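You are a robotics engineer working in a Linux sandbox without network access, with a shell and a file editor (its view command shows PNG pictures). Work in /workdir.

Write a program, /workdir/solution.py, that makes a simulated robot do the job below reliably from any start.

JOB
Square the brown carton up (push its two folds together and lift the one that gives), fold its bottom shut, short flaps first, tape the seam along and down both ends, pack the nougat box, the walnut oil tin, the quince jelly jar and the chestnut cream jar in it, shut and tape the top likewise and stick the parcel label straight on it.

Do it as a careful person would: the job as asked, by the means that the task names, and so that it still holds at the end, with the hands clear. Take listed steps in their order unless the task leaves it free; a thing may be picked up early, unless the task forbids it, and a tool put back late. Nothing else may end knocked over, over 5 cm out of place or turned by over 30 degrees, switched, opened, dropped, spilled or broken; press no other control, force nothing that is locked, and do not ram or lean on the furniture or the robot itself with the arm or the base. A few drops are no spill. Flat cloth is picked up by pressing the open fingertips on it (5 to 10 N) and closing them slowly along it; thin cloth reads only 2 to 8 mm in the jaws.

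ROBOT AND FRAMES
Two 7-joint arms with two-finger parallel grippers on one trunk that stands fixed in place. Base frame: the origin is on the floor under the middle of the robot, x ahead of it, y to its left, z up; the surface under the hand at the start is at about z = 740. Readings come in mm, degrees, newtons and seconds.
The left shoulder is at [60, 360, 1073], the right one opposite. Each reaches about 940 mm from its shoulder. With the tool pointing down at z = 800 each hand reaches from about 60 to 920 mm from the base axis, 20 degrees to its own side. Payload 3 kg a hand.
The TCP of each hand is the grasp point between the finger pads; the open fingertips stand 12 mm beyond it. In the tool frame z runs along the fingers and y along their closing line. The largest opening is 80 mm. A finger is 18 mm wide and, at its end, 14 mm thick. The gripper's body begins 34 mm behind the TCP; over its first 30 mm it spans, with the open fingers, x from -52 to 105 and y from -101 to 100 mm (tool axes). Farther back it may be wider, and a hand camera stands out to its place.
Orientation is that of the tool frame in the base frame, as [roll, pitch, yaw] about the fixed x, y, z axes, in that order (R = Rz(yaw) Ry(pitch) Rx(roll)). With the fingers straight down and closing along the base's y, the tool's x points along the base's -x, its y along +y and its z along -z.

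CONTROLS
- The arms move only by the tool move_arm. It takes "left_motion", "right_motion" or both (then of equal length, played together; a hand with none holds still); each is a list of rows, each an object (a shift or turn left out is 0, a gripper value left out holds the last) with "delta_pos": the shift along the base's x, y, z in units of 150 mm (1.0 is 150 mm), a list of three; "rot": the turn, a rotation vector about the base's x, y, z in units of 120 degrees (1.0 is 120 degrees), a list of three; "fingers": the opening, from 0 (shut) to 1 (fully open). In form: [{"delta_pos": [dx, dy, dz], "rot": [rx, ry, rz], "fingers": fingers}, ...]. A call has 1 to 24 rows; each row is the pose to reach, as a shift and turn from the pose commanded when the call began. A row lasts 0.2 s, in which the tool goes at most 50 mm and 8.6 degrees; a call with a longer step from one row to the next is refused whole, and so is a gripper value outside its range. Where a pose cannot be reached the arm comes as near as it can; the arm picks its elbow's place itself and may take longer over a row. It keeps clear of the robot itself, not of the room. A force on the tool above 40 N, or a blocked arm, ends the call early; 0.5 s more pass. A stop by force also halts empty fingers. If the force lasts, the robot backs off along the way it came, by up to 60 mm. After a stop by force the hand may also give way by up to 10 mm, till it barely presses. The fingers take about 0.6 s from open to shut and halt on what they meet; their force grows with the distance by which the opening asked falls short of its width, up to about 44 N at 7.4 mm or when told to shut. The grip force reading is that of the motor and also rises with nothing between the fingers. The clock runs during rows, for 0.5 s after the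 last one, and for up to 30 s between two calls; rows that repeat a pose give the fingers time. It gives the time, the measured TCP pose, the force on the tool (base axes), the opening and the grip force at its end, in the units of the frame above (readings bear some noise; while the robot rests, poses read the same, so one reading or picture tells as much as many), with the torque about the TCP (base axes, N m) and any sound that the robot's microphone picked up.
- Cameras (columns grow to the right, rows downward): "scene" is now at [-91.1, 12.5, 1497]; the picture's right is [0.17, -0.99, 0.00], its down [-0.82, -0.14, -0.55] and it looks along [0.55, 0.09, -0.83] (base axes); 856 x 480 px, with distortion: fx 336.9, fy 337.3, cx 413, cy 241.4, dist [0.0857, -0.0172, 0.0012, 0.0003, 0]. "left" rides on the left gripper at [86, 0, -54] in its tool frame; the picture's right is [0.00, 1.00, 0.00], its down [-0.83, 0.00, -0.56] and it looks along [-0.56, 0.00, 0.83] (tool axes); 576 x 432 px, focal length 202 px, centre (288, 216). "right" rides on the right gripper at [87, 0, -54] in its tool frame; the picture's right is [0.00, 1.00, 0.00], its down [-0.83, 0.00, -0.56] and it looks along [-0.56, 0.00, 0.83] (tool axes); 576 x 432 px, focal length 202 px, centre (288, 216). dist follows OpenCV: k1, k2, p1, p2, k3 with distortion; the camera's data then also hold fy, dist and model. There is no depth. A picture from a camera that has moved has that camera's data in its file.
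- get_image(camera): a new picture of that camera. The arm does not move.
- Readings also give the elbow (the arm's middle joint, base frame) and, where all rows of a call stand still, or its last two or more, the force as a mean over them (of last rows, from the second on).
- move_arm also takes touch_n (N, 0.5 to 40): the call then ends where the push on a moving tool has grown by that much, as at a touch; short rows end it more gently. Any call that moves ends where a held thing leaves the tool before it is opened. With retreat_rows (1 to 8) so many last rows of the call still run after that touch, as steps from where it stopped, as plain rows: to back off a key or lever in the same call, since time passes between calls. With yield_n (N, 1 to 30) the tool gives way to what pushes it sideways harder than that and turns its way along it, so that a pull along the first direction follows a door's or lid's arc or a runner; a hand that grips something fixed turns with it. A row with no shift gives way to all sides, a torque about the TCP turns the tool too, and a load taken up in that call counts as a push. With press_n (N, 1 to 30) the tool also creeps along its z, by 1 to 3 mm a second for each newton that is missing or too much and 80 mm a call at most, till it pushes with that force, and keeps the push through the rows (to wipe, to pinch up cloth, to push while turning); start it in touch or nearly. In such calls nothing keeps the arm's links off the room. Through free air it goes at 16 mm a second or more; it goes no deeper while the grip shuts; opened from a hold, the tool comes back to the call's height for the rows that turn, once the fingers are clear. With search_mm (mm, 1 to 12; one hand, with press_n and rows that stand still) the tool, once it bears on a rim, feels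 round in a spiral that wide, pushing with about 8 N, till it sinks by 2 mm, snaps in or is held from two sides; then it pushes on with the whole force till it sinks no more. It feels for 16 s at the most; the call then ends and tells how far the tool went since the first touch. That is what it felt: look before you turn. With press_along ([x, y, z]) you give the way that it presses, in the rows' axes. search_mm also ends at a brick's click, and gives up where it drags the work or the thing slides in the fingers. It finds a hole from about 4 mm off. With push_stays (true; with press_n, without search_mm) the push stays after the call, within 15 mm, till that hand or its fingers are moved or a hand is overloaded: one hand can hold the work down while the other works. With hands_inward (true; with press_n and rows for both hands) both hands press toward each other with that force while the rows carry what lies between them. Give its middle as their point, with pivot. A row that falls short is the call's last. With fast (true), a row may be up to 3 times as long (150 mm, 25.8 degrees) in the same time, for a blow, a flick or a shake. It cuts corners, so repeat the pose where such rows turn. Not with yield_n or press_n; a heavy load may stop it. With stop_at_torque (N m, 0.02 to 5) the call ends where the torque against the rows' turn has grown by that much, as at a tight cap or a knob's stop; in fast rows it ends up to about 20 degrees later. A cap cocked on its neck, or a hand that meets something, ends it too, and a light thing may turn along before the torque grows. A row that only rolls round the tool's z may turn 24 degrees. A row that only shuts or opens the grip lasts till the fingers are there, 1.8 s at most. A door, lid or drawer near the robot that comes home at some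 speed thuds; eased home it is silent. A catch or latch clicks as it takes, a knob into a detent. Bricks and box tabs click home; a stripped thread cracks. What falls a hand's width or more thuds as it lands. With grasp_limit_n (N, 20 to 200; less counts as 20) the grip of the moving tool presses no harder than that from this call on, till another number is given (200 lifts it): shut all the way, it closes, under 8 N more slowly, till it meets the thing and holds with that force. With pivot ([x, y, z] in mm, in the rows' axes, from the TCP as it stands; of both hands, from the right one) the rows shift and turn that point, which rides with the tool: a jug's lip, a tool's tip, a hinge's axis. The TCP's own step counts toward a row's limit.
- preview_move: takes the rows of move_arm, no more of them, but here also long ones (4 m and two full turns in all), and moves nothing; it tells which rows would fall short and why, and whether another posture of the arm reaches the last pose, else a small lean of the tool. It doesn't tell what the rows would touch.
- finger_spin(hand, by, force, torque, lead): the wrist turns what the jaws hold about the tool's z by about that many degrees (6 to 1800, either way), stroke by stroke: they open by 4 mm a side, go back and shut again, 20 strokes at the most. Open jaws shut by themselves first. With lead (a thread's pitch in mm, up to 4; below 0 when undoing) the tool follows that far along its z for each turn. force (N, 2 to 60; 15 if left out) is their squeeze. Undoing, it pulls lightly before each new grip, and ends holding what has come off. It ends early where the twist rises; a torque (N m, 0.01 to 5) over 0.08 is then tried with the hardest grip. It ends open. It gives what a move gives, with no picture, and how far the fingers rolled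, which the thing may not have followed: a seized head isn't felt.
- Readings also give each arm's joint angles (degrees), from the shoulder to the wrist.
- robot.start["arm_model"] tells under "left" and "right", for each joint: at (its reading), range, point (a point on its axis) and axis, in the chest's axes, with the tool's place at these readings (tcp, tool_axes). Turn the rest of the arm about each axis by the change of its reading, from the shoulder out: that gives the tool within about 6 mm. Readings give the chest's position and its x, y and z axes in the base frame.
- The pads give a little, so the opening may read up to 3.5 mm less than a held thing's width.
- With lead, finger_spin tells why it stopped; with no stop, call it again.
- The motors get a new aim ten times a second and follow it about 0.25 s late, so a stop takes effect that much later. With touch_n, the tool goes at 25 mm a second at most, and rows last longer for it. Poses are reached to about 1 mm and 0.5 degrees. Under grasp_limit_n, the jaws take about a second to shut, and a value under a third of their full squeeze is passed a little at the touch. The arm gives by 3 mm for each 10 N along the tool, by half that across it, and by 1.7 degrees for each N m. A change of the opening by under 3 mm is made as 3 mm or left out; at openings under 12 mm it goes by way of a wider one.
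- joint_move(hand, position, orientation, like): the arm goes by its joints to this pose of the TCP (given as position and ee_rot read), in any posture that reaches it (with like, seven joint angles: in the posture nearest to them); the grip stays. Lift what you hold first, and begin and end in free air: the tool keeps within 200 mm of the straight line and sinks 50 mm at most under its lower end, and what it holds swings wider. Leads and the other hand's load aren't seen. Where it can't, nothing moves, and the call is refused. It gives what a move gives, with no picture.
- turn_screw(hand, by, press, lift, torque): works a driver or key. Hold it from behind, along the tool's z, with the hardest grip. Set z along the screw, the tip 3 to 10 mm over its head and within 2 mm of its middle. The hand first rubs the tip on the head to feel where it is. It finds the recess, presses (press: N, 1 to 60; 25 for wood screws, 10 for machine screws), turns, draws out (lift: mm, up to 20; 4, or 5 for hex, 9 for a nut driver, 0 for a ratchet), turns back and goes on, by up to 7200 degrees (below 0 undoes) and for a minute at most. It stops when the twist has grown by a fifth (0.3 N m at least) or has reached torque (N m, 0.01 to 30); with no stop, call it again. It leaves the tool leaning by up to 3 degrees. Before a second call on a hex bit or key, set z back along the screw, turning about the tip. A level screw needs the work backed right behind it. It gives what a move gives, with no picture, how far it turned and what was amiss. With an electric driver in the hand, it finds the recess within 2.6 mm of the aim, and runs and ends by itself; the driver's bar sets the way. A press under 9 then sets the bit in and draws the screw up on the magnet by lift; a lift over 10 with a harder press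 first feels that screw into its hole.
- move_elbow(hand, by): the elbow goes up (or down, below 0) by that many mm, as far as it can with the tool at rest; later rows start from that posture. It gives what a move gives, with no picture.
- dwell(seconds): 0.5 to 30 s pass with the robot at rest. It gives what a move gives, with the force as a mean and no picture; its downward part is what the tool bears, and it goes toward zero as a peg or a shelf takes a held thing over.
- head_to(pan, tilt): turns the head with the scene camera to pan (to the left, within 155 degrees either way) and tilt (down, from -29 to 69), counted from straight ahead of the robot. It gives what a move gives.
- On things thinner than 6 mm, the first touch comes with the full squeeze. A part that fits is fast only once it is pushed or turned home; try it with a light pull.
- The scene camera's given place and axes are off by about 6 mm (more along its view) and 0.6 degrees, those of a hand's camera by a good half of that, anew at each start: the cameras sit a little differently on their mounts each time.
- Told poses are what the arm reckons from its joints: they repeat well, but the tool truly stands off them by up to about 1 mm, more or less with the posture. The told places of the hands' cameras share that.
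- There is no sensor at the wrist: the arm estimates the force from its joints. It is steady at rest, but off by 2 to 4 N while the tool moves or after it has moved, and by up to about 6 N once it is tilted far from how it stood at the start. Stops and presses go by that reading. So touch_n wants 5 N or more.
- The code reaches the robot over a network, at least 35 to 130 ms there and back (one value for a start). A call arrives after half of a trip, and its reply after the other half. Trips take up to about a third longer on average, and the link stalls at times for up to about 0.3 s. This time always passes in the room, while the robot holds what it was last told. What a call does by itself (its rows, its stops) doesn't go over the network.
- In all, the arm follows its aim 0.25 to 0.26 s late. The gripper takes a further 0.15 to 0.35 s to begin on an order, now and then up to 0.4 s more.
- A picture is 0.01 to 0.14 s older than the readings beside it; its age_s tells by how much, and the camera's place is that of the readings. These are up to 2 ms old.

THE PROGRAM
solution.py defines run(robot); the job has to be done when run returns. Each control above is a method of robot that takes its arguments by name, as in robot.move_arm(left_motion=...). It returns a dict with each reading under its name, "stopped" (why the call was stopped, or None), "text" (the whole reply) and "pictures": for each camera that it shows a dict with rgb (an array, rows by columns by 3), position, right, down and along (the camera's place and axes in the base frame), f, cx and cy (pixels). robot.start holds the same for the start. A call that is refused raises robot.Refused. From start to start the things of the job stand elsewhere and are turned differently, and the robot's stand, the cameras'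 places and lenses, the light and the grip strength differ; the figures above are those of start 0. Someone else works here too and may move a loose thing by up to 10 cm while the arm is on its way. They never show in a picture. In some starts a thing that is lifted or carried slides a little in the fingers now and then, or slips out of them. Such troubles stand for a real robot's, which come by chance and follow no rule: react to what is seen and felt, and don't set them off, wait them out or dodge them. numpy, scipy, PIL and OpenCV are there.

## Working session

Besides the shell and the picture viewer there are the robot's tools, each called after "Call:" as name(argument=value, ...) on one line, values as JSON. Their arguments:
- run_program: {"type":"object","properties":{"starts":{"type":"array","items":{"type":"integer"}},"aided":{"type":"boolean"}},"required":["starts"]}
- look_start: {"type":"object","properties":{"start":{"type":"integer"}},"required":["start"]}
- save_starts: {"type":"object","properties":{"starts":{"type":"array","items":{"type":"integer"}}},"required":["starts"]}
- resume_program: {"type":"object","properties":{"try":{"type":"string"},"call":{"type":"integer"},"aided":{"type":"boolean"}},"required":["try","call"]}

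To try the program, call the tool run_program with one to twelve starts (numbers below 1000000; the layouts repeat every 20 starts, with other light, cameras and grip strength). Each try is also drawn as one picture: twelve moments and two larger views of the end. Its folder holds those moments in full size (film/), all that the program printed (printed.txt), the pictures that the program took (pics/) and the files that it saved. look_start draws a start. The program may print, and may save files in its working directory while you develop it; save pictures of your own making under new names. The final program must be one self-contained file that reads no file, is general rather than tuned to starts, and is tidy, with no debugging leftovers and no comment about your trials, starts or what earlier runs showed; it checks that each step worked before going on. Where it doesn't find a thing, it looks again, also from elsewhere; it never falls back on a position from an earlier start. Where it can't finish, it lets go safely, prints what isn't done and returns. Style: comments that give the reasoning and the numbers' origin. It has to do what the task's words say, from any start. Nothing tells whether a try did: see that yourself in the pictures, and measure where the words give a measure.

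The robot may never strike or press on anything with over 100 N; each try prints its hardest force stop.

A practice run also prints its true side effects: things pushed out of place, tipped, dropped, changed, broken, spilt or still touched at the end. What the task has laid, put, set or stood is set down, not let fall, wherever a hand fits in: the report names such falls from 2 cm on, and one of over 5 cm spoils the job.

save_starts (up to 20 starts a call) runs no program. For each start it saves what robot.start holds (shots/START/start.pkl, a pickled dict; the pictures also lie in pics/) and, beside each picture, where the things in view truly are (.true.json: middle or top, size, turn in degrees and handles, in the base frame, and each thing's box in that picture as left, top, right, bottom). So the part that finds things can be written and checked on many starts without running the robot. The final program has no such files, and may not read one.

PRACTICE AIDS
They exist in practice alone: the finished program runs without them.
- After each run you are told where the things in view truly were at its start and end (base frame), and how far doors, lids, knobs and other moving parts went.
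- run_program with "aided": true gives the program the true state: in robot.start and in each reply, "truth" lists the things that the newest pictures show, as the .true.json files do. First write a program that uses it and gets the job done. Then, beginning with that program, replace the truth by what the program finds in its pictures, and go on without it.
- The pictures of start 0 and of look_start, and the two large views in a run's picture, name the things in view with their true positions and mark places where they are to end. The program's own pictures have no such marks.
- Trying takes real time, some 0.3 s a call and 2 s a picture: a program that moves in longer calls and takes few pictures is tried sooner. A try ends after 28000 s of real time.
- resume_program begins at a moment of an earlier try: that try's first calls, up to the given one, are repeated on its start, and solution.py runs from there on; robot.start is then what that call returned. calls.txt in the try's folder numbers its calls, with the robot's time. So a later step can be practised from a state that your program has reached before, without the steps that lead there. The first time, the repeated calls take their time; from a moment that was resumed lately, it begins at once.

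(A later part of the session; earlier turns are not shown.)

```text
truly, parts that move: brown carton back wall turns from 90 (shut) to 0 (open) degrees: 178 at the start, 47.7 to 178 on the way, 90.2 at the end; brown carton back top flap turns from 90 (shut) to 0 (open) degrees: 0 at the start, -100 to 88.7 on the way, 39 at the end; brown carton back bottom flap turns from 90 (shut) to 0 (open) degrees: 0 at the start, -2.5 to 90.3 on the way, 90 at the end; brown carton front top flap turns from 90 (shut) to 0 (open) degrees: 0 at the start, -90.9 to 87.7 on the way, 47.3 at the end; brown carton left wall turns from 90 (shut) to 0 (open) degrees: 2 at the start, 2 to 132.3 on the way, 89.8 at the end; brown carton left top flap turns from 90 (shut) to 0 (open) degrees: 0 at the start, -21 to 109.6 on the way, 86.8 at the end; brown carton front bottom flap turns from 90 (shut) to 0 (open) degrees: 0 at the start, -1.5 to 90.3 on the way, 90 at the end; brown carton left bottom flap turns from 90 (shut) to 0 (open) degrees: 0 at the start, 0 to 109.9 on the way, 89.7 at the end
While trying to pack the nougat box: the nougat box is not where it seemed to be
While trying to pack the nougat box: the nougat box has slipped from the fingers
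While trying to pack the walnut oil tin: stopped in row 6 (right hand): the force on the tool passed its limit at 45 N (the readings are from after the stop); the commanded pose is now the measured one
While trying to pack the walnut oil tin: stopped in row 6 (right hand): the force on the tool passed its limit at 48 N (the readings are from after the stop); the commanded pose is now the measured one
While trying to pack the quince jelly jar: the quince jelly jar has slipped from the fingers

start 6: the program ran to its end; ended at 1865 s after 952 calls; force stops 0; side effects: none; picture: runs/115_start6/film.png
truly, at the start (base frame, mm): brown carton middle [485.0, -125.0, 742.0], turned -90.0 degrees; nougat box middle [549.0, 222.0, 757.0], turned -14.0 degrees; brown carton inside top [440.0, -125.0, 818.0], turned -90.0 degrees; walnut oil tin middle [487.0, 105.0, 773.0], turned -118.0 degrees; quince jelly jar middle [373.0, 29.0, 771.0], turned -16.0 degrees; chestnut cream jar middle [436.0, 193.0, 771.0], turned 61.0 degrees; parcel label middle [593.0, 110.0, 815.0], turned -90.0 degrees; brown carton back top flap middle [574.0, -275.0, 751.0], turned to 0.0 degrees (shut 90.0, open 0.0); brown carton back wall middle [485.0, -275.0, 751.0], turned to 178.0 degrees (shut 90.0, open 0.0); label feeder middle [631.0, 110.0, 777.0], turned -90.0 degrees; leaflet middle [834.0, -200.0, 873.0], turned -90.0 degrees; brown carton front top flap middle [574.0, -125.0, 742.0], turned to 0.0 degrees (shut 90.0, open 0.0); brown carton left top flap middle [570.0, -90.0, 748.0], turned to 0.0 degrees (shut 90.0, open 0.0); brown carton back bottom flap middle [396.0, -275.0, 751.0], turned to 0.0 degrees (shut 90.0, open 0.0); brown carton left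 wall middle [485.0, -90.0, 748.0], turned to 2.0 degrees (shut 90.0, open 0.0); red tape gun middle [514.0, -526.0, 769.0], turned 10.0 degrees
truly, at the end (base frame, mm): brown carton middle [423.0, -261.0, 792.0], turned 90.0 degrees; walnut oil tin middle [547.0, -262.0, 777.0], turned 180.0 degrees; quince jelly jar middle [504.0, -207.0, 778.0], turned -17.0 degrees; chestnut cream jar middle [507.0, -313.0, 778.0], turned -29.0 degrees; parcel label middle [593.0, 110.0, 815.0], turned -90.0 degrees; brown carton right top flap middle [501.0, -187.0, 841.0], turned to 86.5 degrees (shut 90.0, open 0.0); brown carton left top flap middle [500.0, -335.0, 841.0], turned to 86.8 degrees (shut 90.0, open 0.0); brown carton right wall middle [501.0, -149.0, 792.0], turned to 89.8 degrees (shut 90.0, open 0.0); brown carton front top flap middle [451.0, -261.0, 869.0], turned to 46.7 degrees (shut 90.0, open 0.0); brown carton left wall middle [500.0, -373.0, 792.0], turned to 89.8 degrees (shut 90.0, open 0.0); brown carton back top flap middle [552.0, -261.0, 872.0], turned to 41.5 degrees (shut 90.0, open 0.0); label feeder middle [631.0, 110.0, 777.0], turned -90.0 degrees; red tape gun middle [456.0, -767.0, 769.0], turned -168.0 degrees; brown carton right bottom flap middle [501.0, -187.0, 745.0], turned to 89.7 degrees (shut 90.0, open 0.0)
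truly, parts that move: brown carton back top flap turns from 90 (shut) to 0 (open) degrees: 0 at the start, -96.2 to 88.7 on the way, 41.5 at the end; brown carton back wall turns from 90 (shut) to 0 (open) degrees: 178 at the start, 47.9 to 178 on the way, 90.2 at the end; brown carton front top flap turns from 90 (shut) to 0 (open) degrees: 0 at the start, -92.5 to 87.8 on the way, 46.7 at the end; brown carton left top flap turns from 90 (shut) to 0 (open) degrees: 0 at the start, -15.8 to 109.9 on the way, 86.8 at the end; brown carton back bottom flap turns from 90 (shut) to 0 (open) degrees: 0 at the start, -1.9 to 90 on the way, 90 at the end; brown carton left wall turns from 90 (shut) to 0 (open) degrees: 2 at the start, 2 to 132.1 on the way, 89.8 at the end; brown carton right wall turns from 90 (shut) to 0 (open) degrees: 2 at the start, 2 to 132.1 on the way, 89.8 at the end; brown carton front bottom flap turns from 90 (shut) to 0 (open) degrees: 0 at the start, -1.3 to 90 on the way, 90 at the end
While trying to pack the nougat box: the nougat box has slipped from the fingers
While trying to pack the nougat box: the nougat box has slipped from the fingers
While trying to pack the walnut oil tin: the walnut oil tin has slipped from the fingers

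start 7: the program ran to its end; ended at 1866 s after 970 calls; force stops 1, the hardest at 45 N; side effects: pc oil was dropped, not set down; walnut oil tin was let fall 13 cm into its place; picture: runs/115_start7/film.png
truly, at the start (base frame, mm): brown carton middle [421.0, -110.0, 742.0], turned -64.0 degrees; nougat box middle [330.0, 257.0, 757.0], turned 119.0 degrees; brown carton inside top [381.0, -130.0, 818.0], turned -64.0 degrees; walnut oil tin middle [427.0, 104.0, 773.0], turned -80.0 degrees; quince jelly jar middle [328.0, 80.0, 771.0], turned 30.0 degrees; chestnut cream jar middle [431.0, 268.0, 771.0], turned 85.0 degrees; parcel label middle [550.0, 133.0, 815.0], turned -82.0 degrees; leaflet middle [792.0, -160.0, 873.0], turned -83.0 degrees; brown carton back top flap middle [567.0, -207.0, 751.0], turned to 0.0 degrees (shut 90.0, open 0.0); label feeder middle [587.0, 139.0, 777.0], turned -82.0 degrees; brown carton back wall middle [487.0, -245.0, 751.0], turned to 178.0 degrees (shut 90.0, open 0.0); brown carton front top flap middle [501.0, -72.0, 742.0], turned to 0.0 degrees (shut 90.0, open 0.0); brown carton left top flap middle [483.0, -42.0, 748.0], turned to 0.0 degrees (shut 90.0, open 0.0); brown carton left wall middle [406.0, -79.0, 748.0], turned to 2.0 degrees (shut 90.0, open 0.0); brown carton back bottom flap middle [407.0, -284.0, 751.0], turned to 0.0 degrees (shut 90.0, open 0.0); brown carton front bottom flap middle [341.0, -149.0, 742.0], turned to 0.0 degrees (shut 90.0, open 0.0)
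truly, at the end (base frame, mm): brown carton middle [414.0, -257.0, 792.0], turned 89.0 degrees; walnut oil tin middle [546.0, -263.0, 777.0], turned -88.0 degrees; parcel label middle [550.0, 133.0, 815.0], turned -82.0 degrees; brown carton left top flap middle [490.0, -331.0, 841.0], turned to 86.8 degrees (shut 90.0, open 0.0); brown carton right top flap middle [492.0, -184.0, 842.0], turned to 86.5 degrees (shut 90.0, open 0.0); brown carton left wall middle [490.0, -370.0, 792.0], turned to 89.7 degrees (shut 90.0, open 0.0); brown carton right wall middle [493.0, -146.0, 792.0], turned to 89.7 degrees (shut 90.0, open 0.0); brown carton front top flap middle [442.0, -257.0, 869.0], turned to 46.7 degrees (shut 90.0, open 0.0); label feeder middle [587.0, 139.0, 777.0], turned -82.0 degrees; brown carton back top flap middle [543.0, -258.0, 871.0], turned to 41.9 degrees (shut 90.0, open 0.0); red tape gun middle [448.0, -759.0, 769.0], turned 169.0 degrees; brown carton left bottom flap middle [490.0, -331.0, 745.0], turned to 89.7 degrees (shut 90.0, open 0.0)
truly, parts that move: brown carton back top flap turns from 90 (shut) to 0 (open) degrees: 0 at the start, -95 to 88.6 on the way, 41.9 at the end; brown carton back wall turns from 90 (shut) to 0 (open) degrees: 178 at the start, 47.7 to 178 on the way, 90.3 at the end; brown carton front top flap turns from 90 (shut) to 0 (open) degrees: 0 at the start, -92.5 to 87.4 on the way, 46.7 at the end; brown carton left top flap turns from 90 (shut) to 0 (open) degrees: 0 at the start, -15.6 to 110.2 on the way, 86.8 at the end; brown carton left wall turns from 90 (shut) to 0 (open) degrees: 2 at the start, 2 to 132.3 on the way, 89.7 at the end; brown carton back bottom flap turns from 90 (shut) to 0 (open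) degrees: 0 at the start, -2.2 to 90 on the way, 90 at the end; brown carton front bottom flap turns from 90 (shut) to 0 (open) degrees: 0 at the start, -1.5 to 90.1 on the way, 90 at the end; brown carton left bottom flap turns from 90 (shut) to 0 (open) degrees: 0 at the start, 0 to 109.8 on the way, 89.7 at the end
While working with the tape gun: stopped in row 12 (right hand): the held thing left the tool; the commanded pose is now the measured one
While trying to pack the nougat box: the nougat box has slipped from the fingers
While trying to pack the walnut oil tin: the walnut oil tin has slipped from the fingers
While trying to pack the chestnut cream jar: the chestnut cream jar has slipped from the fingers

start 9: the program ran to its end; ended at 1769 s after 893 calls; force stops 0; side effects: pc quince was dropped, not set down; quince jelly jar was let fall 19 cm into its place; picture: runs/115_start9/film.png
truly, at the start (base frame, mm): brown carton middle [535.0, -125.0, 742.0], turned -90.0 degrees; nougat box middle [557.0, 164.0, 757.0], turned 108.0 degrees; brown carton inside top [490.0, -125.0, 818.0], turned -90.0 degrees; walnut oil tin middle [568.0, 49.0, 773.0], turned 64.0 degrees; quince jelly jar middle [472.0, 117.0, 771.0], turned 51.0 degrees; chestnut cream jar middle [472.0, 238.0, 771.0], turned -177.0 degrees; parcel label middle [643.0, 110.0, 815.0], turned -90.0 degrees; brown carton back bottom flap middle [446.0, -275.0, 751.0], turned to 0.0 degrees (shut 90.0, open 0.0); brown carton back wall middle [535.0, -275.0, 751.0], turned to 178.0 degrees (shut 90.0, open 0.0); label feeder middle [681.0, 110.0, 777.0], turned -90.0 degrees; brown carton front bottom flap middle [446.0, -125.0, 742.0], turned to 0.0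 degrees (shut 90.0, open 0.0); brown carton left bottom flap middle [450.0, -90.0, 748.0], turned to 0.0 degrees (shut 90.0, open 0.0); brown carton left wall middle [535.0, -90.0, 748.0], turned to 2.0 degrees (shut 90.0, open 0.0); brown carton back top flap middle [624.0, -275.0, 751.0], turned to 0.0 degrees (shut 90.0, open 0.0); brown carton front top flap middle [624.0, -125.0, 742.0], turned to 0.0 degrees (shut 90.0, open 0.0); brown carton left top flap middle [620.0, -90.0, 748.0], turned to 0.0 degrees (shut 90.0, open 0.0)
truly, at the end (base frame, mm): brown carton middle [426.0, -238.0, 792.0], turned 89.0 degrees; walnut oil tin middle [550.0, -240.0, 777.0], turned -4.0 degrees; chestnut cream jar middle [506.0, -283.0, 778.0], turned -151.0 degrees; parcel label middle [643.0, 110.0, 815.0], turned -90.0 degrees; brown carton right top flap middle [504.0, -165.0, 841.0], turned to 86.6 degrees (shut 90.0, open 0.0); brown carton left top flap middle [501.0, -313.0, 841.0], turned to 86.8 degrees (shut 90.0, open 0.0); brown carton right wall middle [504.0, -127.0, 792.0], turned to 89.8 degrees (shut 90.0, open 0.0); brown carton front top flap middle [454.0, -238.0, 869.0], turned to 47.5 degrees (shut 90.0, open 0.0); brown carton left wall middle [501.0, -351.0, 792.0], turned to 89.8 degrees (shut 90.0, open 0.0); brown carton back top flap middle [554.0, -240.0, 872.0], turned to 41.8 degrees (shut 90.0, open 0.0); red tape gun middle [496.0, -758.0, 769.0], turned -168.0 degrees; label feeder middle [681.0, 110.0, 777.0], turned -90.0 degrees; brown carton right bottom flap middle [504.0, -165.0, 745.0], turned to 89.7 degrees (shut 90.0, open 0.0)
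truly, parts that move: brown carton back bottom flap turns from 90 (shut) to 0 (open) degrees: 0 at the start, -2 to 90.1 on the way, 90 at the end; brown carton back wall turns from 90 (shut) to 0 (open) degrees: 178 at the start, 47.7 to 178 on the way, 90.2 at the end; brown carton front bottom flap turns from 90 (shut) to 0 (open) degrees: 0 at the start, -1.4 to 90.1 on the way, 90 at the end; brown carton left bottom flap turns from 90 (shut) to 0 (open) degrees: 0 at the start, 0 to 110.3 on the way, 89.7 at the end; brown carton left wall turns from 90 (shut) to 0 (open) degrees: 2 at the start, 2 to 132.3 on the way, 89.8 at the end; brown carton back top flap turns from 90 (shut) to 0 (open) degrees: 0 at the start, -96.8 to 89.2 on the way, 41.8 at the end; brown carton front top flap turns from 90 (shut) to 0 (open) degrees: 0 at the start, -91.4 to 88 on the way, 47.5 at the end; brown carton left top flap turns from 90 (shut) to 0 (open) degrees: 0 at the start, -16.7 to 110.6 on the way, 86.8 at the end
While trying to pack the quince jelly jar: the quince jelly jar has slipped from the fingers
While trying to pack the chestnut cream jar: the chestnut cream jar has slipped from the fingers

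start 10: the program ran to its end; ended at 1634 s after 853 calls; force stops 0; side effects: pc chestnut was dropped, not set down; pc nougat was dropped, not set down; nougat box was let fall 16 cm into its place; chestnut cream jar was let fall 19 cm into its place; picture: runs/115_start10/film.png
truly, at the start (base frame, mm): nougat box middle [280.0, 222.0, 757.0], turned -166.0 degrees; brown carton inside top [396.0, -181.0, 818.0], turned -81.0 degrees; walnut oil tin middle [450.0, -11.0, 773.0], turned -171.0 degrees; quince jelly jar middle [378.0, 68.0, 771.0], turned 121.0 degrees; chestnut cream jar middle [289.0, 86.0, 771.0], turned 14.0 degrees; parcel label middle [536.0, 139.0, 815.0], turned -101.0 degrees; brown carton back wall middle [464.0, -322.0, 751.0], turned to 178.0 degrees (shut 90.0, open 0.0); brown carton back top flap middle [551.0, -308.0, 751.0], turned to 0.0 degrees (shut 90.0, open 0.0); brown carton back bottom flap middle [376.0, -336.0, 751.0], turned to 0.0 degrees (shut 90.0, open 0.0); brown carton left wall middle [435.0, -139.0, 748.0], turned to 2.0 degrees (shut 90.0, open 0.0); brown carton front top flap middle [528.0, -160.0, 742.0], turned to 0.0 degrees (shut 90.0, open 0.0); brown carton front bottom flap middle [353.0, -188.0, 742.0], turned to 0.0 degrees (shut 90.0, open 0.0); brown carton left top flap middle [519.0, -126.0, 748.0], turned to 0.0 degrees (shut 90.0, open 0.0); brown carton left bottom flap middle [351.0, -153.0, 748.0], turned to 0.0 degrees (shut 90.0, open 0.0); label feeder middle [573.0, 132.0, 777.0], turned -101.0 degrees; red tape gun middle [411.0, -544.0, 769.0], turned 11.0 degrees
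truly, at the end (base frame, mm): brown carton middle [431.0, -252.0, 792.0], turned 89.0 degrees; walnut oil tin middle [550.0, -253.0, 777.0], turned 178.0 degrees; quince jelly jar middle [546.0, -189.0, 778.0], turned 74.0 degrees; parcel label middle [536.0, 139.0, 815.0], turned -101.0 degrees; brown carton right top flap middle [509.0, -179.0, 841.0], turned to 86.5 degrees (shut 90.0, open 0.0); brown carton left top flap middle [506.0, -327.0, 841.0], turned to 86.8 degrees (shut 90.0, open 0.0); label feeder middle [573.0, 132.0, 777.0], turned -101.0 degrees; brown carton right wall middle [510.0, -141.0, 792.0], turned to 89.8 degrees (shut 90.0, open 0.0); brown carton front top flap middle [459.0, -252.0, 869.0], turned to 47.1 degrees (shut 90.0, open 0.0); brown carton left wall middle [506.0, -365.0, 792.0], turned to 89.8 degrees (shut 90.0, open 0.0); brown carton back top flap middle [559.0, -254.0, 872.0], turned to 41.8 degrees (shut 90.0, open 0.0); red tape gun middle [446.0, -757.0, 769.0], turned -168.0 degrees
truly, parts that move: brown carton back wall turns from 90 (shut) to 0 (open) degrees: 178 at the start, 48.4 to 178 on the way, 90.2 at the end; brown carton back top flap turns from 90 (shut) to 0 (open) degrees: 0 at the start, -95.3 to 88.7 on the way, 41.8 at the end; brown carton back bottom flap turns from 90 (shut) to 0 (open) degrees: 0 at the start, -1.6 to 90 on the way, 90 at the end; brown carton left wall turns from 90 (shut) to 0 (open) degrees: 2 at the start, 2 to 131.6 on the way, 89.8 at the end; brown carton front top flap turns from 90 (shut) to 0 (open) degrees: 0 at the start, -92.3 to 87.8 on the way, 47.1 at the end; brown carton front bottom flap turns from 90 (shut) to 0 (open) degrees: 0 at the start, -1.5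 to 90 on the way, 90 at the end; brown carton left top flap turns from 90 (shut) to 0 (open) degrees: 0 at the start, -18 to 109.8 on the way, 86.8 at the end; brown carton left bottom flap turns from 90 (shut) to 0 (open) degrees: 0 at the start, 0 to 109.6 on the way, 89.7 at the end
While trying to pack the nougat box: the nougat box has slipped from the fingers
While trying to pack the chestnut cream jar: the chestnut cream jar has slipped from the fingers

start 12: the program ran to its end; ended at 1956 s after 967 calls; force stops 0; side effects: none; picture: runs/115_start12/film.png
truly, at the start (base frame, mm): brown carton middle [356.0, -67.0, 742.0], turned -91.0 degrees; nougat box middle [301.0, 184.0, 757.0], turned 35.0 degrees; brown carton inside top [312.0, -66.0, 818.0], turned -91.0 degrees; walnut oil tin middle [491.0, 358.0, 773.0], turned 97.0 degrees; quince jelly jar middle [284.0, 272.0, 771.0], turned -173.0 degrees; chestnut cream jar middle [343.0, 407.0, 771.0], turned -53.0 degrees; parcel label middle [393.0, 175.0, 815.0], turned -95.0 degrees; brown carton left top flap middle [442.0, -33.0, 748.0], turned to 0.0 degrees (shut 90.0, open 0.0); brown carton front top flap middle [445.0, -68.0, 742.0], turned to 0.0 degrees (shut 90.0, open 0.0); label feeder middle [431.0, 171.0, 777.0], turned -95.0 degrees; leaflet middle [806.0, 18.0, 873.0], turned -94.0 degrees; brown carton left wall middle [357.0, -32.0, 748.0], turned to 2.0 degrees (shut 90.0, open 0.0); brown carton back top flap middle [444.0, -218.0, 751.0], turned to 0.0 degrees (shut 90.0, open 0.0); brown carton left bottom flap middle [272.0, -31.0, 748.0], turned to 0.0 degrees (shut 90.0, open 0.0); brown carton back wall middle [355.0, -217.0, 751.0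], turned to 178.0 degrees (shut 90.0, open 0.0); brown carton front bottom flap middle [267.0, -66.0, 742.0], turned to 0.0 degrees (shut 90.0, open 0.0)
truly, at the end (base frame, mm): brown carton middle [424.0, -236.0, 792.0], turned 89.0 degrees; walnut oil tin middle [549.0, -240.0, 777.0], turned -2.0 degrees; quince jelly jar middle [506.0, -182.0, 778.0], turned -174.0 degrees; parcel label middle [393.0, 175.0, 815.0], turned -95.0 degrees; label feeder middle [431.0, 171.0, 777.0], turned -95.0 degrees; brown carton left top flap middle [499.0, -312.0, 841.0], turned to 86.9 degrees (shut 90.0, open 0.0); brown carton right top flap middle [503.0, -164.0, 841.0], turned to 86.5 degrees (shut 90.0, open 0.0); brown carton left wall middle [499.0, -350.0, 792.0], turned to 89.7 degrees (shut 90.0, open 0.0); brown carton right wall middle [504.0, -126.0, 792.0], turned to 89.7 degrees (shut 90.0, open 0.0); red tape gun middle [457.0, -695.0, 769.0], turned 168.0 degrees; brown carton front top flap middle [453.0, -237.0, 869.0], turned to 47.8 degrees (shut 90.0, open 0.0); brown carton back top flap middle [552.0, -239.0, 871.0], turned to 43.0 degrees (shut 90.0, open 0.0)
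truly, parts that move: brown carton left top flap turns from 90 (shut) to 0 (open) degrees: 0 at the start, -16.1 to 110 on the way, 86.9 at the end; brown carton front top flap turns from 90 (shut) to 0 (open) degrees: 0 at the start, -91.7 to 88.1 on the way, 47.8 at the end; brown carton left wall turns from 90 (shut) to 0 (open) degrees: 2 at the start, 2 to 131.7 on the way, 89.7 at the end; brown carton back top flap turns from 90 (shut) to 0 (open) degrees: 0 at the start, -93.7 to 89.1 on the way, 43 at the end; brown carton left bottom flap turns from 90 (shut) to 0 (open) degrees: 0 at the start, 0 to 110.3 on the way, 89.7 at the end; brown carton back wall turns from 90 (shut) to 0 (open) degrees: 178 at the start, 48.3 to 178 on the way, 90.3 at the end; brown carton front bottom flap turns from 90 (shut) to 0 (open) degrees: 0 at the start, -1.3 to 90 on the way, 90 at the end; brown carton back bottom flap turns from 90 (shut) to 0 (open) degrees: 0 at the start, -1.5 to 90 on the way, 90 at the end
While trying to pack the nougat box: the nougat box has slipped from the fingers
While trying to pack the quince jelly jar: the quince jelly jar is not where it seemed to be
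While trying to pack the chestnut cream jar: the chestnut cream jar has slipped from the fingers

start 13: the program ran to its end; ended at 1843 s after 982 calls; force stops 0; side effects: none; picture: runs/115_start13/film.png
truly, at the start (base frame, mm): brown carton middle [505.0, -144.0, 742.0], turned -99.0 degrees; nougat box middle [505.0, 42.0, 757.0], turned -88.0 degrees; brown carton inside top [461.0, -137.0, 818.0], turned -99.0 degrees; walnut oil tin middle [653.0, 49.0, 773.0], turned -62.0 degrees; quince jelly jar middle [424.0, 49.0, 771.0], turned -25.0 degrees; chestnut cream jar middle [472.0, 179.0, 771.0], turned -13.0 degrees; parcel label middle [598.0, 186.0, 815.0], turned -77.0 degrees; label feeder middle [635.0, 194.0, 777.0], turned -77.0 degrees; brown carton back top flap middle [569.0, -306.0, 751.0], turned to 0.0 degrees (shut 90.0, open 0.0); brown carton back wall middle [481.0, -292.0, 751.0], turned to 178.0 degrees (shut 90.0, open 0.0); brown carton front top flap middle [592.0, -158.0, 742.0], turned to 0.0 degrees (shut 90.0, open 0.0); brown carton back bottom flap middle [393.0, -278.0, 751.0], turned to 0.0 degrees (shut 90.0, open 0.0); brown carton left top flap middle [594.0, -122.0, 748.0], turned to 0.0 degrees (shut 90.0, open 0.0); brown carton left wall middle [510.0, -109.0, 748.0], turned to 2.0 degrees (shut 90.0, open 0.0); brown carton front bottom flap middle [417.0, -130.0, 742.0], turned to 0.0 degrees (shut 90.0, open 0.0); brown carton left bottom flap middle [426.0, -96.0, 748.0], turned to 0.0 degrees (shut 90.0, open 0.0)
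truly, at the end (base frame, mm): brown carton middle [424.0, -203.0, 792.0], turned 89.0 degrees; walnut oil tin middle [548.0, -205.0, 777.0], turned -1.0 degrees; parcel label middle [598.0, 186.0, 815.0], turned -77.0 degrees; brown carton left top flap middle [500.0, -278.0, 841.0], turned to 86.8 degrees (shut 90.0, open 0.0); brown carton right top flap middle [503.0, -130.0, 841.0], turned to 86.5 degrees (shut 90.0, open 0.0); brown carton left wall middle [499.0, -316.0, 792.0], turned to 89.8 degrees (shut 90.0, open 0.0); brown carton right wall middle [504.0, -92.0, 792.0], turned to 89.8 degrees (shut 90.0, open 0.0); brown carton front top flap middle [452.0, -203.0, 869.0], turned to 47.2 degrees (shut 90.0, open 0.0); brown carton back top flap middle [554.0, -205.0, 872.0], turned to 39.8 degrees (shut 90.0, open 0.0); red tape gun middle [498.0, -693.0, 769.0], turned -168.0 degrees; label feeder middle [635.0, 194.0, 777.0], turned -77.0 degrees; brown carton left bottom flap middle [500.0, -278.0, 745.0], turned to 89.7 degrees (shut 90.0, open 0.0)
truly, parts that move: brown carton back top flap turns from 90 (shut) to 0 (open) degrees: 0 at the start, -97.3 to 87.8 on the way, 39.8 at the end; brown carton back wall turns from 90 (shut) to 0 (open) degrees: 178 at the start, 48.3 to 178 on the way, 90.2 at the end; brown carton front top flap turns from 90 (shut) to 0 (open) degrees: 0 at the start, -93.4 to 88.4 on the way, 47.2 at the end; brown carton back bottom flap turns from 90 (shut) to 0 (open) degrees: 0 at the start, -1.7 to 90 on the way, 90 at the end; brown carton left top flap turns from 90 (shut) to 0 (open) degrees: 0 at the start, -15.3 to 109.5 on the way, 86.8 at the end; brown carton left wall turns from 90 (shut) to 0 (open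) degrees: 2 at the start, 2 to 131.7 on the way, 89.8 at the end; brown carton front bottom flap turns from 90 (shut) to 0 (open) degrees: 0 at the start, -1.5 to 90 on the way, 90 at the end; brown carton left bottom flap turns from 90 (shut) to 0 (open) degrees: 0 at the start, 0 to 109.9 on the way, 89.7 at the end
While trying to pack the quince jelly jar: the quince jelly jar has slipped from the fingers
While trying to pack the chestnut cream jar: the chestnut cream jar has slipped from the fingers

start 15: the program ran to its end; ended at 1769 s after 968 calls; force stops 0; side effects: pc nougat was dropped, not set down; pc chestnut was dropped, not set down; nougat box was let fall 21 cm into its place; chestnut cream jar was let fall 19 cm into its place; picture: runs/115_start15/film.png
truly, at the start (base frame, mm): brown carton middle [488.0, -181.0, 742.0], turned -96.0 degrees; nougat box middle [538.0, 51.0, 757.0], turned -99.0 degrees; brown carton inside top [444.0, -176.0, 818.0], turned -96.0 degrees; walnut oil tin middle [598.0, 160.0, 773.0], turned -86.0 degrees; quince jelly jar middle [450.0, 1.0, 771.0], turned -47.0 degrees; chestnut cream jar middle [445.0, 171.0, 771.0], turned 69.0 degrees; parcel label middle [646.0, 21.0, 815.0], turned -65.0 degrees; brown carton back top flap middle [561.0, -339.0, 751.0], turned to 0.0 degrees (shut 90.0, open 0.0); brown carton back wall middle [472.0, -330.0, 751.0], turned to 178.0 degrees (shut 90.0, open 0.0); label feeder middle [680.0, 37.0, 777.0], turned -65.0 degrees; brown carton front top flap middle [577.0, -190.0, 742.0], turned to 0.0 degrees (shut 90.0, open 0.0); brown carton back bottom flap middle [384.0, -320.0, 751.0], turned to 0.0 degrees (shut 90.0, open 0.0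); brown carton left top flap middle [577.0, -155.0, 748.0], turned to 0.0 degrees (shut 90.0, open 0.0); brown carton left wall middle [492.0, -146.0, 748.0], turned to 2.0 degrees (shut 90.0, open 0.0); brown carton front bottom flap middle [400.0, -171.0, 742.0], turned to 0.0 degrees (shut 90.0, open 0.0); brown carton left bottom flap middle [408.0, -137.0, 748.0], turned to 0.0 degrees (shut 90.0, open 0.0)
truly, at the end (base frame, mm): brown carton middle [404.0, -203.0, 792.0], turned 93.0 degrees; walnut oil tin middle [527.0, -198.0, 777.0], turned -177.0 degrees; quince jelly jar middle [496.0, -148.0, 778.0], turned -50.0 degrees; parcel label middle [646.0, 21.0, 815.0], turned -65.0 degrees; brown carton left top flap middle [484.0, -273.0, 841.0], turned to 86.9 degrees (shut 90.0, open 0.0); brown carton right top flap middle [477.0, -126.0, 841.0], turned to 86.5 degrees (shut 90.0, open 0.0); brown carton right wall middle [475.0, -88.0, 792.0], turned to 89.7 degrees (shut 90.0, open 0.0); brown carton left wall middle [486.0, -311.0, 792.0], turned to 89.7 degrees (shut 90.0, open 0.0); brown carton front top flap middle [432.0, -202.0, 869.0], turned to 47.5 degrees (shut 90.0, open 0.0); brown carton back top flap middle [532.0, -197.0, 872.0], turned to 40.6 degrees (shut 90.0, open 0.0); red tape gun middle [504.0, -696.0, 769.0], turned -169.0 degrees; label feeder middle [680.0, 37.0, 777.0], turned -65.0 degrees
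truly, parts that move: brown carton back top flap turns from 90 (shut) to 0 (open) degrees: 0 at the start, -96.8 to 88.3 on the way, 40.6 at the end; brown carton back wall turns from 90 (shut) to 0 (open) degrees: 178 at the start, 48.5 to 178 on the way, 90.3 at the end; brown carton front top flap turns from 90 (shut) to 0 (open) degrees: 0 at the start, -92.9 to 88.5 on the way, 47.5 at the end; brown carton back bottom flap turns from 90 (shut) to 0 (open) degrees: 0 at the start, -0.6 to 90.1 on the way, 90 at the end; brown carton left top flap turns from 90 (shut) to 0 (open) degrees: 0 at the start, -15.9 to 109.4 on the way, 86.9 at the end; brown carton left wall turns from 90 (shut) to 0 (open) degrees: 2 at the start, 2 to 131.5 on the way, 89.7 at the end; brown carton front bottom flap turns from 90 (shut) to 0 (open) degrees: 0 at the start, -1.4 to 90.1 on the way, 90 at the end; brown carton left bottom flap turns from 90 (shut) to 0 (open) degrees: 0 at the start, 0 to 109.4 on the way, 89.7 at the end
While trying to pack the nougat box: the nougat box is not where it seemed to be
While trying to pack the nougat box: the nougat box has slipped from the fingers
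While trying to pack the chestnut cream jar: the chestnut cream jar has slipped from the fingers

start 18: the program ran to its end; ended at 1846 s after 939 calls; force stops 0; side effects: pc chestnut was dropped, not set down; chestnut cream jar was let fall 14 cm into its place; picture: runs/115_start18/film.png
truly, at the start (base frame, mm): brown carton middle [535.0, -176.0, 742.0], turned -71.0 degrees; nougat box middle [608.0, 236.0, 757.0], turned -176.0 degrees; brown carton inside top [493.0, -191.0, 818.0], turned -71.0 degrees; walnut oil tin middle [439.0, 30.0, 773.0], turned -167.0 degrees; quince jelly jar middle [475.0, 275.0, 771.0], turned -117.0 degrees; chestnut cream jar middle [482.0, 122.0, 771.0], turned -70.0 degrees; parcel label middle [660.0, 105.0, 815.0], turned -90.0 degrees; label feeder middle [698.0, 105.0, 777.0], turned -90.0 degrees; brown carton back wall middle [583.0, -319.0, 751.0], turned to 178.0 degrees (shut 90.0, open 0.0); brown carton back top flap middle [667.0, -290.0, 751.0], turned to 0.0 degrees (shut 90.0, open 0.0); brown carton back bottom flap middle [499.0, -347.0, 751.0], turned to 0.0 degrees (shut 90.0, open 0.0); brown carton left wall middle [524.0, -143.0, 748.0], turned to 2.0 degrees (shut 90.0, open 0.0); brown carton front top flap middle [620.0, -148.0, 742.0], turned to 0.0 degrees (shut 90.0, open 0.0); brown carton front bottom flap middle [451.0, -205.0, 742.0], turned to 0.0 degrees (shut 90.0, open 0.0); brown carton left top flap middle [605.0, -116.0, 748.0], turned to 0.0 degrees (shut 90.0, open 0.0); brown carton left bottom flap middle [444.0, -170.0, 748.0], turned to 0.0 degrees (shut 90.0, open 0.0)
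truly, at the end (base frame, mm): brown carton middle [433.0, -291.0, 792.0], turned 90.0 degrees; walnut oil tin middle [558.0, -293.0, 777.0], turned 179.0 degrees; quince jelly jar middle [516.0, -236.0, 778.0], turned -116.0 degrees; parcel label middle [660.0, 105.0, 815.0], turned -90.0 degrees; brown carton left top flap middle [510.0, -366.0, 841.0], turned to 86.7 degrees (shut 90.0, open 0.0); brown carton right top flap middle [511.0, -218.0, 842.0], turned to 86.4 degrees (shut 90.0, open 0.0); brown carton left wall middle [510.0, -404.0, 792.0], turned to 89.8 degrees (shut 90.0, open 0.0); brown carton right wall middle [511.0, -180.0, 792.0], turned to 89.8 degrees (shut 90.0, open 0.0); brown carton front top flap middle [461.0, -292.0, 870.0], turned to 46.0 degrees (shut 90.0, open 0.0); brown carton back top flap middle [563.0, -292.0, 872.0], turned to 39.9 degrees (shut 90.0, open 0.0); red tape gun middle [503.0, -790.0, 769.0], turned -167.0 degrees; label feeder middle [698.0, 105.0, 777.0], turned -90.0 degrees
truly, parts that move: brown carton back wall turns from 90 (shut) to 0 (open) degrees: 178 at the start, 47.8 to 178 on the way, 90.2 at the end; brown carton back top flap turns from 90 (shut) to 0 (open) degrees: 0 at the start, -98.9 to 88.3 on the way, 39.9 at the end; brown carton back bottom flap turns from 90 (shut) to 0 (open) degrees: 0 at the start, -1.5 to 90 on the way, 90 at the end; brown carton left wall turns from 90 (shut) to 0 (open) degrees: 2 at the start, 2 to 132.2 on the way, 89.8 at the end; brown carton front top flap turns from 90 (shut) to 0 (open) degrees: 0 at the start, -95 to 87.8 on the way, 46 at the end; brown carton front bottom flap turns from 90 (shut) to 0 (open) degrees: 0 at the start, -0.9 to 90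 on the way, 90 at the end; brown carton left top flap turns from 90 (shut) to 0 (open) degrees: 0 at the start, -19.8 to 109.9 on the way, 86.7 at the end; brown carton left bottom flap turns from 90 (shut) to 0 (open) degrees: 0 at the start, 0 to 106.4 on the way, 89.7 at the end
While trying to pack the nougat box: the nougat box has slipped from the fingers
While trying to pack the chestnut cream jar: the chestnut cream jar has slipped from the fingers

start 19: the program ran to its end; ended at 2061 s after 1040 calls; force stops 0; side effects: pc quince was dropped, not set down; pc chestnut was dropped, not set down; quince jelly jar was let fall 16 cm into its place; chestnut cream jar was let fall 19 cm into its place; picture: runs/115_start19/film.png
truly, at the start (base frame, mm): brown carton middle [682.0, -180.0, 742.0], turned -85.0 degrees; nougat box middle [628.0, 192.0, 757.0], turned -124.0 degrees; brown carton inside top [638.0, -184.0, 818.0], turned -85.0 degrees; walnut oil tin middle [710.0, -11.0, 773.0], turned 135.0 degrees; quince jelly jar middle [561.0, 6.0, 771.0], turned -175.0 degrees; chestnut cream jar middle [623.0, 78.0, 771.0], turned 85.0 degrees; parcel label middle [737.0, 149.0, 815.0], turned -97.0 degrees; brown carton front bottom flap middle [594.0, -188.0, 742.0], turned to 0.0 degrees (shut 90.0, open 0.0); brown carton left bottom flap middle [594.0, -152.0, 748.0], turned to 0.0 degrees (shut 90.0, open 0.0); brown carton back bottom flap middle [607.0, -337.0, 751.0], turned to 0.0 degrees (shut 90.0, open 0.0); label feeder middle [774.0, 144.0, 777.0], turned -97.0 degrees; brown carton left wall middle [679.0, -145.0, 748.0], turned to 2.0 degrees (shut 90.0, open 0.0); brown carton back wall middle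 [696.0, -329.0, 751.0], turned to 178.0 degrees (shut 90.0, open 0.0); brown carton left top flap middle [764.0, -137.0, 748.0], turned to 0.0 degrees (shut 90.0, open 0.0); brown carton front top flap middle [771.0, -172.0, 742.0], turned to 0.0 degrees (shut 90.0, open 0.0); brown carton back top flap middle [784.0, -321.0, 751.0], turned to 0.0 degrees (shut 90.0, open 0.0)
truly, at the end (base frame, mm): brown carton middle [532.0, -239.0, 792.0], turned 90.0 degrees; walnut oil tin middle [656.0, -235.0, 777.0], turned -178.0 degrees; parcel label middle [737.0, 149.0, 815.0], turned -97.0 degrees; brown carton left top flap middle [609.0, -312.0, 841.0], turned to 86.8 degrees (shut 90.0, open 0.0); brown carton right top flap middle [608.0, -164.0, 842.0], turned to 86.4 degrees (shut 90.0, open 0.0); brown carton left wall middle [610.0, -350.0, 792.0], turned to 89.7 degrees (shut 90.0, open 0.0); brown carton right wall middle [608.0, -126.0, 792.0], turned to 89.7 degrees (shut 90.0, open 0.0); brown carton front top flap middle [559.0, -239.0, 870.0], turned to 46.2 degrees (shut 90.0, open 0.0); brown carton back top flap middle [661.0, -237.0, 872.0], turned to 40.4 degrees (shut 90.0, open 0.0); red tape gun middle [647.0, -727.0, 769.0], turned -168.0 degrees; label feeder middle [774.0, 144.0, 777.0], turned -97.0 degrees
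truly, parts that move: brown carton front bottom flap turns from 90 (shut) to 0 (open) degrees: 0 at the start, -0.6 to 90.2 on the way, 90 at the end; brown carton left bottom flap turns from 90 (shut) to 0 (open) degrees: 0 at the start, 0 to 105.4 on the way, 89.7 at the end; brown carton back bottom flap turns from 90 (shut) to 0 (open) degrees: 0 at the start, -1.3 to 90.2 on the way, 90 at the end; brown carton left wall turns from 90 (shut) to 0 (open) degrees: 2 at the start, 2 to 131.9 on the way, 89.7 at the end; brown carton back wall turns from 90 (shut) to 0 (open) degrees: 178 at the start, 48.1 to 178 on the way, 90.3 at the end; brown carton left top flap turns from 90 (shut) to 0 (open) degrees: 0 at the start, 0 to 109.7 on the way, 86.8 at the end; brown carton front top flap turns from 90 (shut) to 0 (open) degrees: 0 at the start, -93.2 to 87.1 on the way, 46.2 at the end; brown carton back top flap turns from 90 (shut) to 0 (open) degrees: 0 at the start, -95.4 to 87.6 on the way, 40.4 at the end
While trying to pack the quince jelly jar: the quince jelly jar has slipped from the fingers
While trying to pack the chestnut cream jar: the chestnut cream jar has slipped from the fingers
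```

```bash
cd /workdir && for s in 1 3 5 6 7 9 10 12 13 15 18 19; do echo "== $s"; grep -E "LET GO|^TOP|LEANED|STOP|  pull|aside (wal|qui|che)" runs/115_start$s/log.txt | sed -n '/TOP empty/,$p;/LEANED/p' | sed 's/ jelly jar//; s/ cream jar//; s/ oil tin//; s/ box//; s/: the force on.*limit//' | cut -c1-60 | tr '\n' ';' ; echo; grep "    packed" runs/115_start$s/log.txt | tail -4 | sed 's/ jelly jar//; s/ cream jar//; s/ oil tin//; s/ box//; s/ *packed//' | tr '\n' ';'; echo; done
```

```text
== 1
    LEANED right 65 #615 (89.8, [304.0, -269.0, 792.0], 92.0;TOP empty [37, 0, 0, 0] #621;  #633 STOP stopped in row 5 (right hand) at 43 N (the readi;LET GO nougat [  0.  -1. 175.] #756;TOP nougat [1996, 0, 0, 0] #784;TOP walnut [1572, 2218, 0, 42] #814;TOP quince [1465, 2212, 1893, 48] #845;LET GO chestnut [-207.  -62.  260.] #858;TOP chestnut [1499, 2190, 1891, 1970] #908;
 nougat [  0.3 -34.1  20. ] 0.0 0 [743.0, 777.0]; walnut [ 3.2 37.9 56. ] 0.0 42 [754.0, 838.0]; quince [-55.8   3.8  38. ] 79.0 0 [747.0, 809.0]; chestnut [57.2  3.  38. ] -79.0 0 [747.0, 809.0];
== 3
TOP empty [37, 0, 0, 0] #550;TOP nougat [2660, 0, 0, 0] #618;TOP walnut [2756, 1308, 0, 94] #649;LET GO quince [-106.  -16.  260.] #662;TOP quince [3076, 1106, 599, 84] #690;LET GO chestnut [-95. -32. 260.] #703;TOP chestnut [4310, 1222, 614, 916] #731;
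 nougat [ 11.5 -27.3  20. ] -3.0 0 [743.0, 777.0]; walnut [ 4.8 46.7 37. ] -179.0 0 [743.0, 810.0]; quince [-47.6 -45.1  33. ] 58.0 105 [735.0, 810.0]; chestnut [-38.4  15.9  33. ] 92.0 90 [743.0, 802.0];
== 5
TOP empty [68, 0, 0, 0] #587;LET GO nougat [-100.  -24.  260.] #689;TOP nougat [73, 0, 0, 0] #716;  #730 STOP stopped in row 6 (right hand) at 45 N (the readi;  #760 STOP stopped in row 6 (right hand) at 48 N (the readi;TOP walnut [607, 949, 0, 3] #808;LET GO quince [-232.  -88.  260.] #822;TOP quince [511, 988, 1731, 3] #875;TOP chestnut [582, 927, 1746, 1989] #906;
 nougat [  2.2 -14.   20. ] 17.0 0 [743.0, 777.0]; walnut [-3.2 49.3 66. ] -88.0 18 [767.0, 846.0]; quince [-55.1   4.4  38. ] -39.0 0 [747.0, 809.0]; chestnut [53.8  0.9 38. ] -18.0 0 [747.0, 809.0];
== 6
TOP empty [51, 0, 0, 0] #537;  #610 STOP stopped in row 4 (left hand): the held thing lef;LET GO nougat [-172.    7.  260.] #642;TOP nougat [2078, 0, 0, 0] #721;LET GO walnut [-204.   15.  260.] #735;TOP walnut [2145, 1262, 0, 81] #788;TOP quince [2215, 1291, 1851, 74] #818;TOP chestnut [2289, 1307, 1853, 2054] #850;
 nougat [  0.5 -29.5  21. ] -179.0 0 [743.0, 778.0]; walnut [ 0.7 45.5 37. ] -179.0 0 [743.0, 810.0]; quince [-52.4   1.6  38. ] -16.0 0 [747.0, 809.0]; chestnut [52.6  5.4 38. ] -29.0 0 [747.0, 809.0];
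== 7
TOP empty [47, 0, 0, 0] #611;LET GO nougat [-190.  -61.  260.] #661;TOP nougat [1988, 0, 0, 0] #741;LET GO walnut [ -0.  44. 186.] #754;  #758 STOP stopped in row 6 (left hand) at 45 N (the readin;TOP walnut [2505, 961, 0, 40] #780;TOP quince [2513, 961, 1939, 48] #810;  #820 STOP stopped in row 4 (right hand): the held thing le;TOP chestnut [2533, 952, 1919, 2162] #870;
 nougat [ -0.3 -29.4  20. ] 0.0 0 [743.0, 777.0]; walnut [ 4.9 53.6 37. ] -88.0 0 [743.0, 810.0]; quince [-55.6   2.1  38. ] 27.0 0 [747.0, 809.0]; chestnut [54.4  2.1 38. ] 55.0 0 [747.0, 809.0];
== 9
TOP empty [57, 0, 0, 0] #549;TOP nougat [2144, 0, 0, 0] #643;TOP walnut [2167, 1264, 0, 56] #678;LET GO quince [-105.   -5.  260.] #691;TOP quince [2382, 1275, 359, 74] #719;LET GO chestnut [-249.  -16.  208.] #732;TOP chestnut [2434, 1238, 666, 2023] #791;
 nougat [ -5.  -29.6  20. ] 6.0 0 [743.0, 777.0]; walnut [-0.1 46.4 37. ] -3.0 0 [743.0, 810.0]; quince [-77.  -16.8  33. ] -9.0 90 [738.0, 808.0]; chestnut [43.   2.4 38. ] -150.0 0 [747.0, 809.0];
== 10
TOP empty [42, 0, 0, 0] #572;LET GO nougat [  0.  -1. 204.] #623;TOP nougat [1384, 0, 0, 0] #652;TOP walnut [1405, 1195, 0, 65] #681;TOP quince [1421, 1193, 1956, 64] #711;LET GO chestnut [-53. -55. 260.] #724;TOP chestnut [1434, 1218, 1648, 500] #752;
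 nougat [  5.8 -31.4  20. ] -175.0 0 [743.0, 777.0]; walnut [-0.7 40.6 37. ] 180.0 0 [743.0, 810.0]; quince [-63.8  35.1  38. ] 76.0 0 [747.0, 809.0]; chestnut [-48.3 -43.   42. ] 107.0 61 [737.0, 828.0];
== 12
TOP empty [48, 0, 0, 0] #537;LET GO nougat [-205. -141.  260.] #614;TOP nougat [1518, 0, 0, 0] #693;TOP walnut [1592, 1146, 0, 46] #722;TOP quince [1619, 1235, 1933, 40] #775;LET GO chestnut [-279.  -81.  157.] #791;  aside chestnut;TOP chestnut [1797, 1245, 1905, 2106] #866;
 nougat [  0.5 -29.4  20. ] -1.0 0 [743.0, 777.0]; walnut [ 0.8 47.6 37. ] -2.0 0 [743.0, 810.0]; quince [-56.2   2.4  38. ] -174.0 0 [747.0, 809.0]; chestnut [54.8  1.7 38. ] 39.0 0 [747.0, 809.0];
== 13
    LEANED left 65 #622 (89.8, [426.0, -201.0, 793.0], 90.0,;TOP empty [31, 0, 0, 0] #628;TOP nougat [2019, 0, 0, 0] #724;TOP walnut [2089, 1229, 0, 51] #752;LET GO quince [-232.   23.  208.] #766;TOP quince [2135, 1257, 1837, 56] #816;LET GO chestnut [-186.  -20.  208.] #829;TOP chestnut [2194, 1244, 1849, 2110] #880;
 nougat [ -0.6 -30.   20. ] 179.0 0 [743.0, 777.0]; walnut [ 0. 46. 37.] -1.0 0 [743.0, 810.0]; quince [-53.1   1.   38. ] 3.0 0 [747.0, 809.0]; chestnut [55.8  3.  38. ] -14.0 0 [747.0, 809.0];
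== 15
    LEANED left 65 #610 (89.8, [415.0, -203.0, 793.0], 91.0,;TOP empty [40, 0, 0, 0] #617;LET GO nougat [-96. -35. 260.] #712;TOP nougat [57, 0, 0, 2722] #764;TOP walnut [37, 1303, 0, 2938] #794;TOP quince [229, 1239, 1851, 2898] #825;LET GO chestnut [-68.  -4. 260.] #838;TOP chestnut [2277, 1350, 1800, 3042] #865;
 nougat [ -1.7 -40.6  30. ] -74.0 90 [747.0, 792.0]; walnut [ 0.7 45.4 37. ] -176.0 0 [743.0, 810.0]; quince [-51.6  16.2  38. ] -48.0 0 [747.0, 809.0]; chestnut [-82.6 -36.7  33. ] 86.0 90 [743.0, 803.0];
== 18
TOP empty [43, 0, 0, 0] #548;  #625 STOP stopped in row 5 (left hand): the held thing lef;TOP nougat [2071, 0, 0, 0] #702;TOP walnut [2126, 1276, 0, 81] #734;TOP quince [2180, 1260, 1851, 86] #765;LET GO chestnut [ 48.  -0. 207.] #780;TOP chestnut [2249, 1283, 1863, 2046] #808;
 nougat [ -5.2 -30.   20. ] 2.0 0 [743.0, 777.0]; walnut [ 0.7 47.1 37. ] 179.0 0 [743.0, 810.0]; quince [-55.7   4.3  38. ] -116.0 0 [747.0, 809.0]; chestnut [69.4 -0.  38. ] -72.0 0 [747.0, 809.0];
== 19
TOP empty [38, 0, 0, 0] #629;TOP nougat [1513, 0, 0, 2] #725;  aside walnut;TOP walnut [1829, 1172, 0, 53] #779;  aside quince;LET GO quince [-48.   0. 234.] #817;TOP quince [1611, 969, 1789, 53] #845;  aside chestnut;LET GO chestnut [ -9.   0. 260.] #883;TOP chestnut [1369, 1054, 1860, 29] #937;
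 nougat [  0.9 -28.9  20. ] 176.0 0 [743.0, 777.0]; walnut [-2.4 46.1 37. ] -178.0 0 [743.0, 810.0]; quince [-60.8   3.6  38. ] 171.0 0 [747.0, 809.0]; chestnut [ 81.8 -43.6  38. ] -110.0 180 [747.0, 809.0];
```

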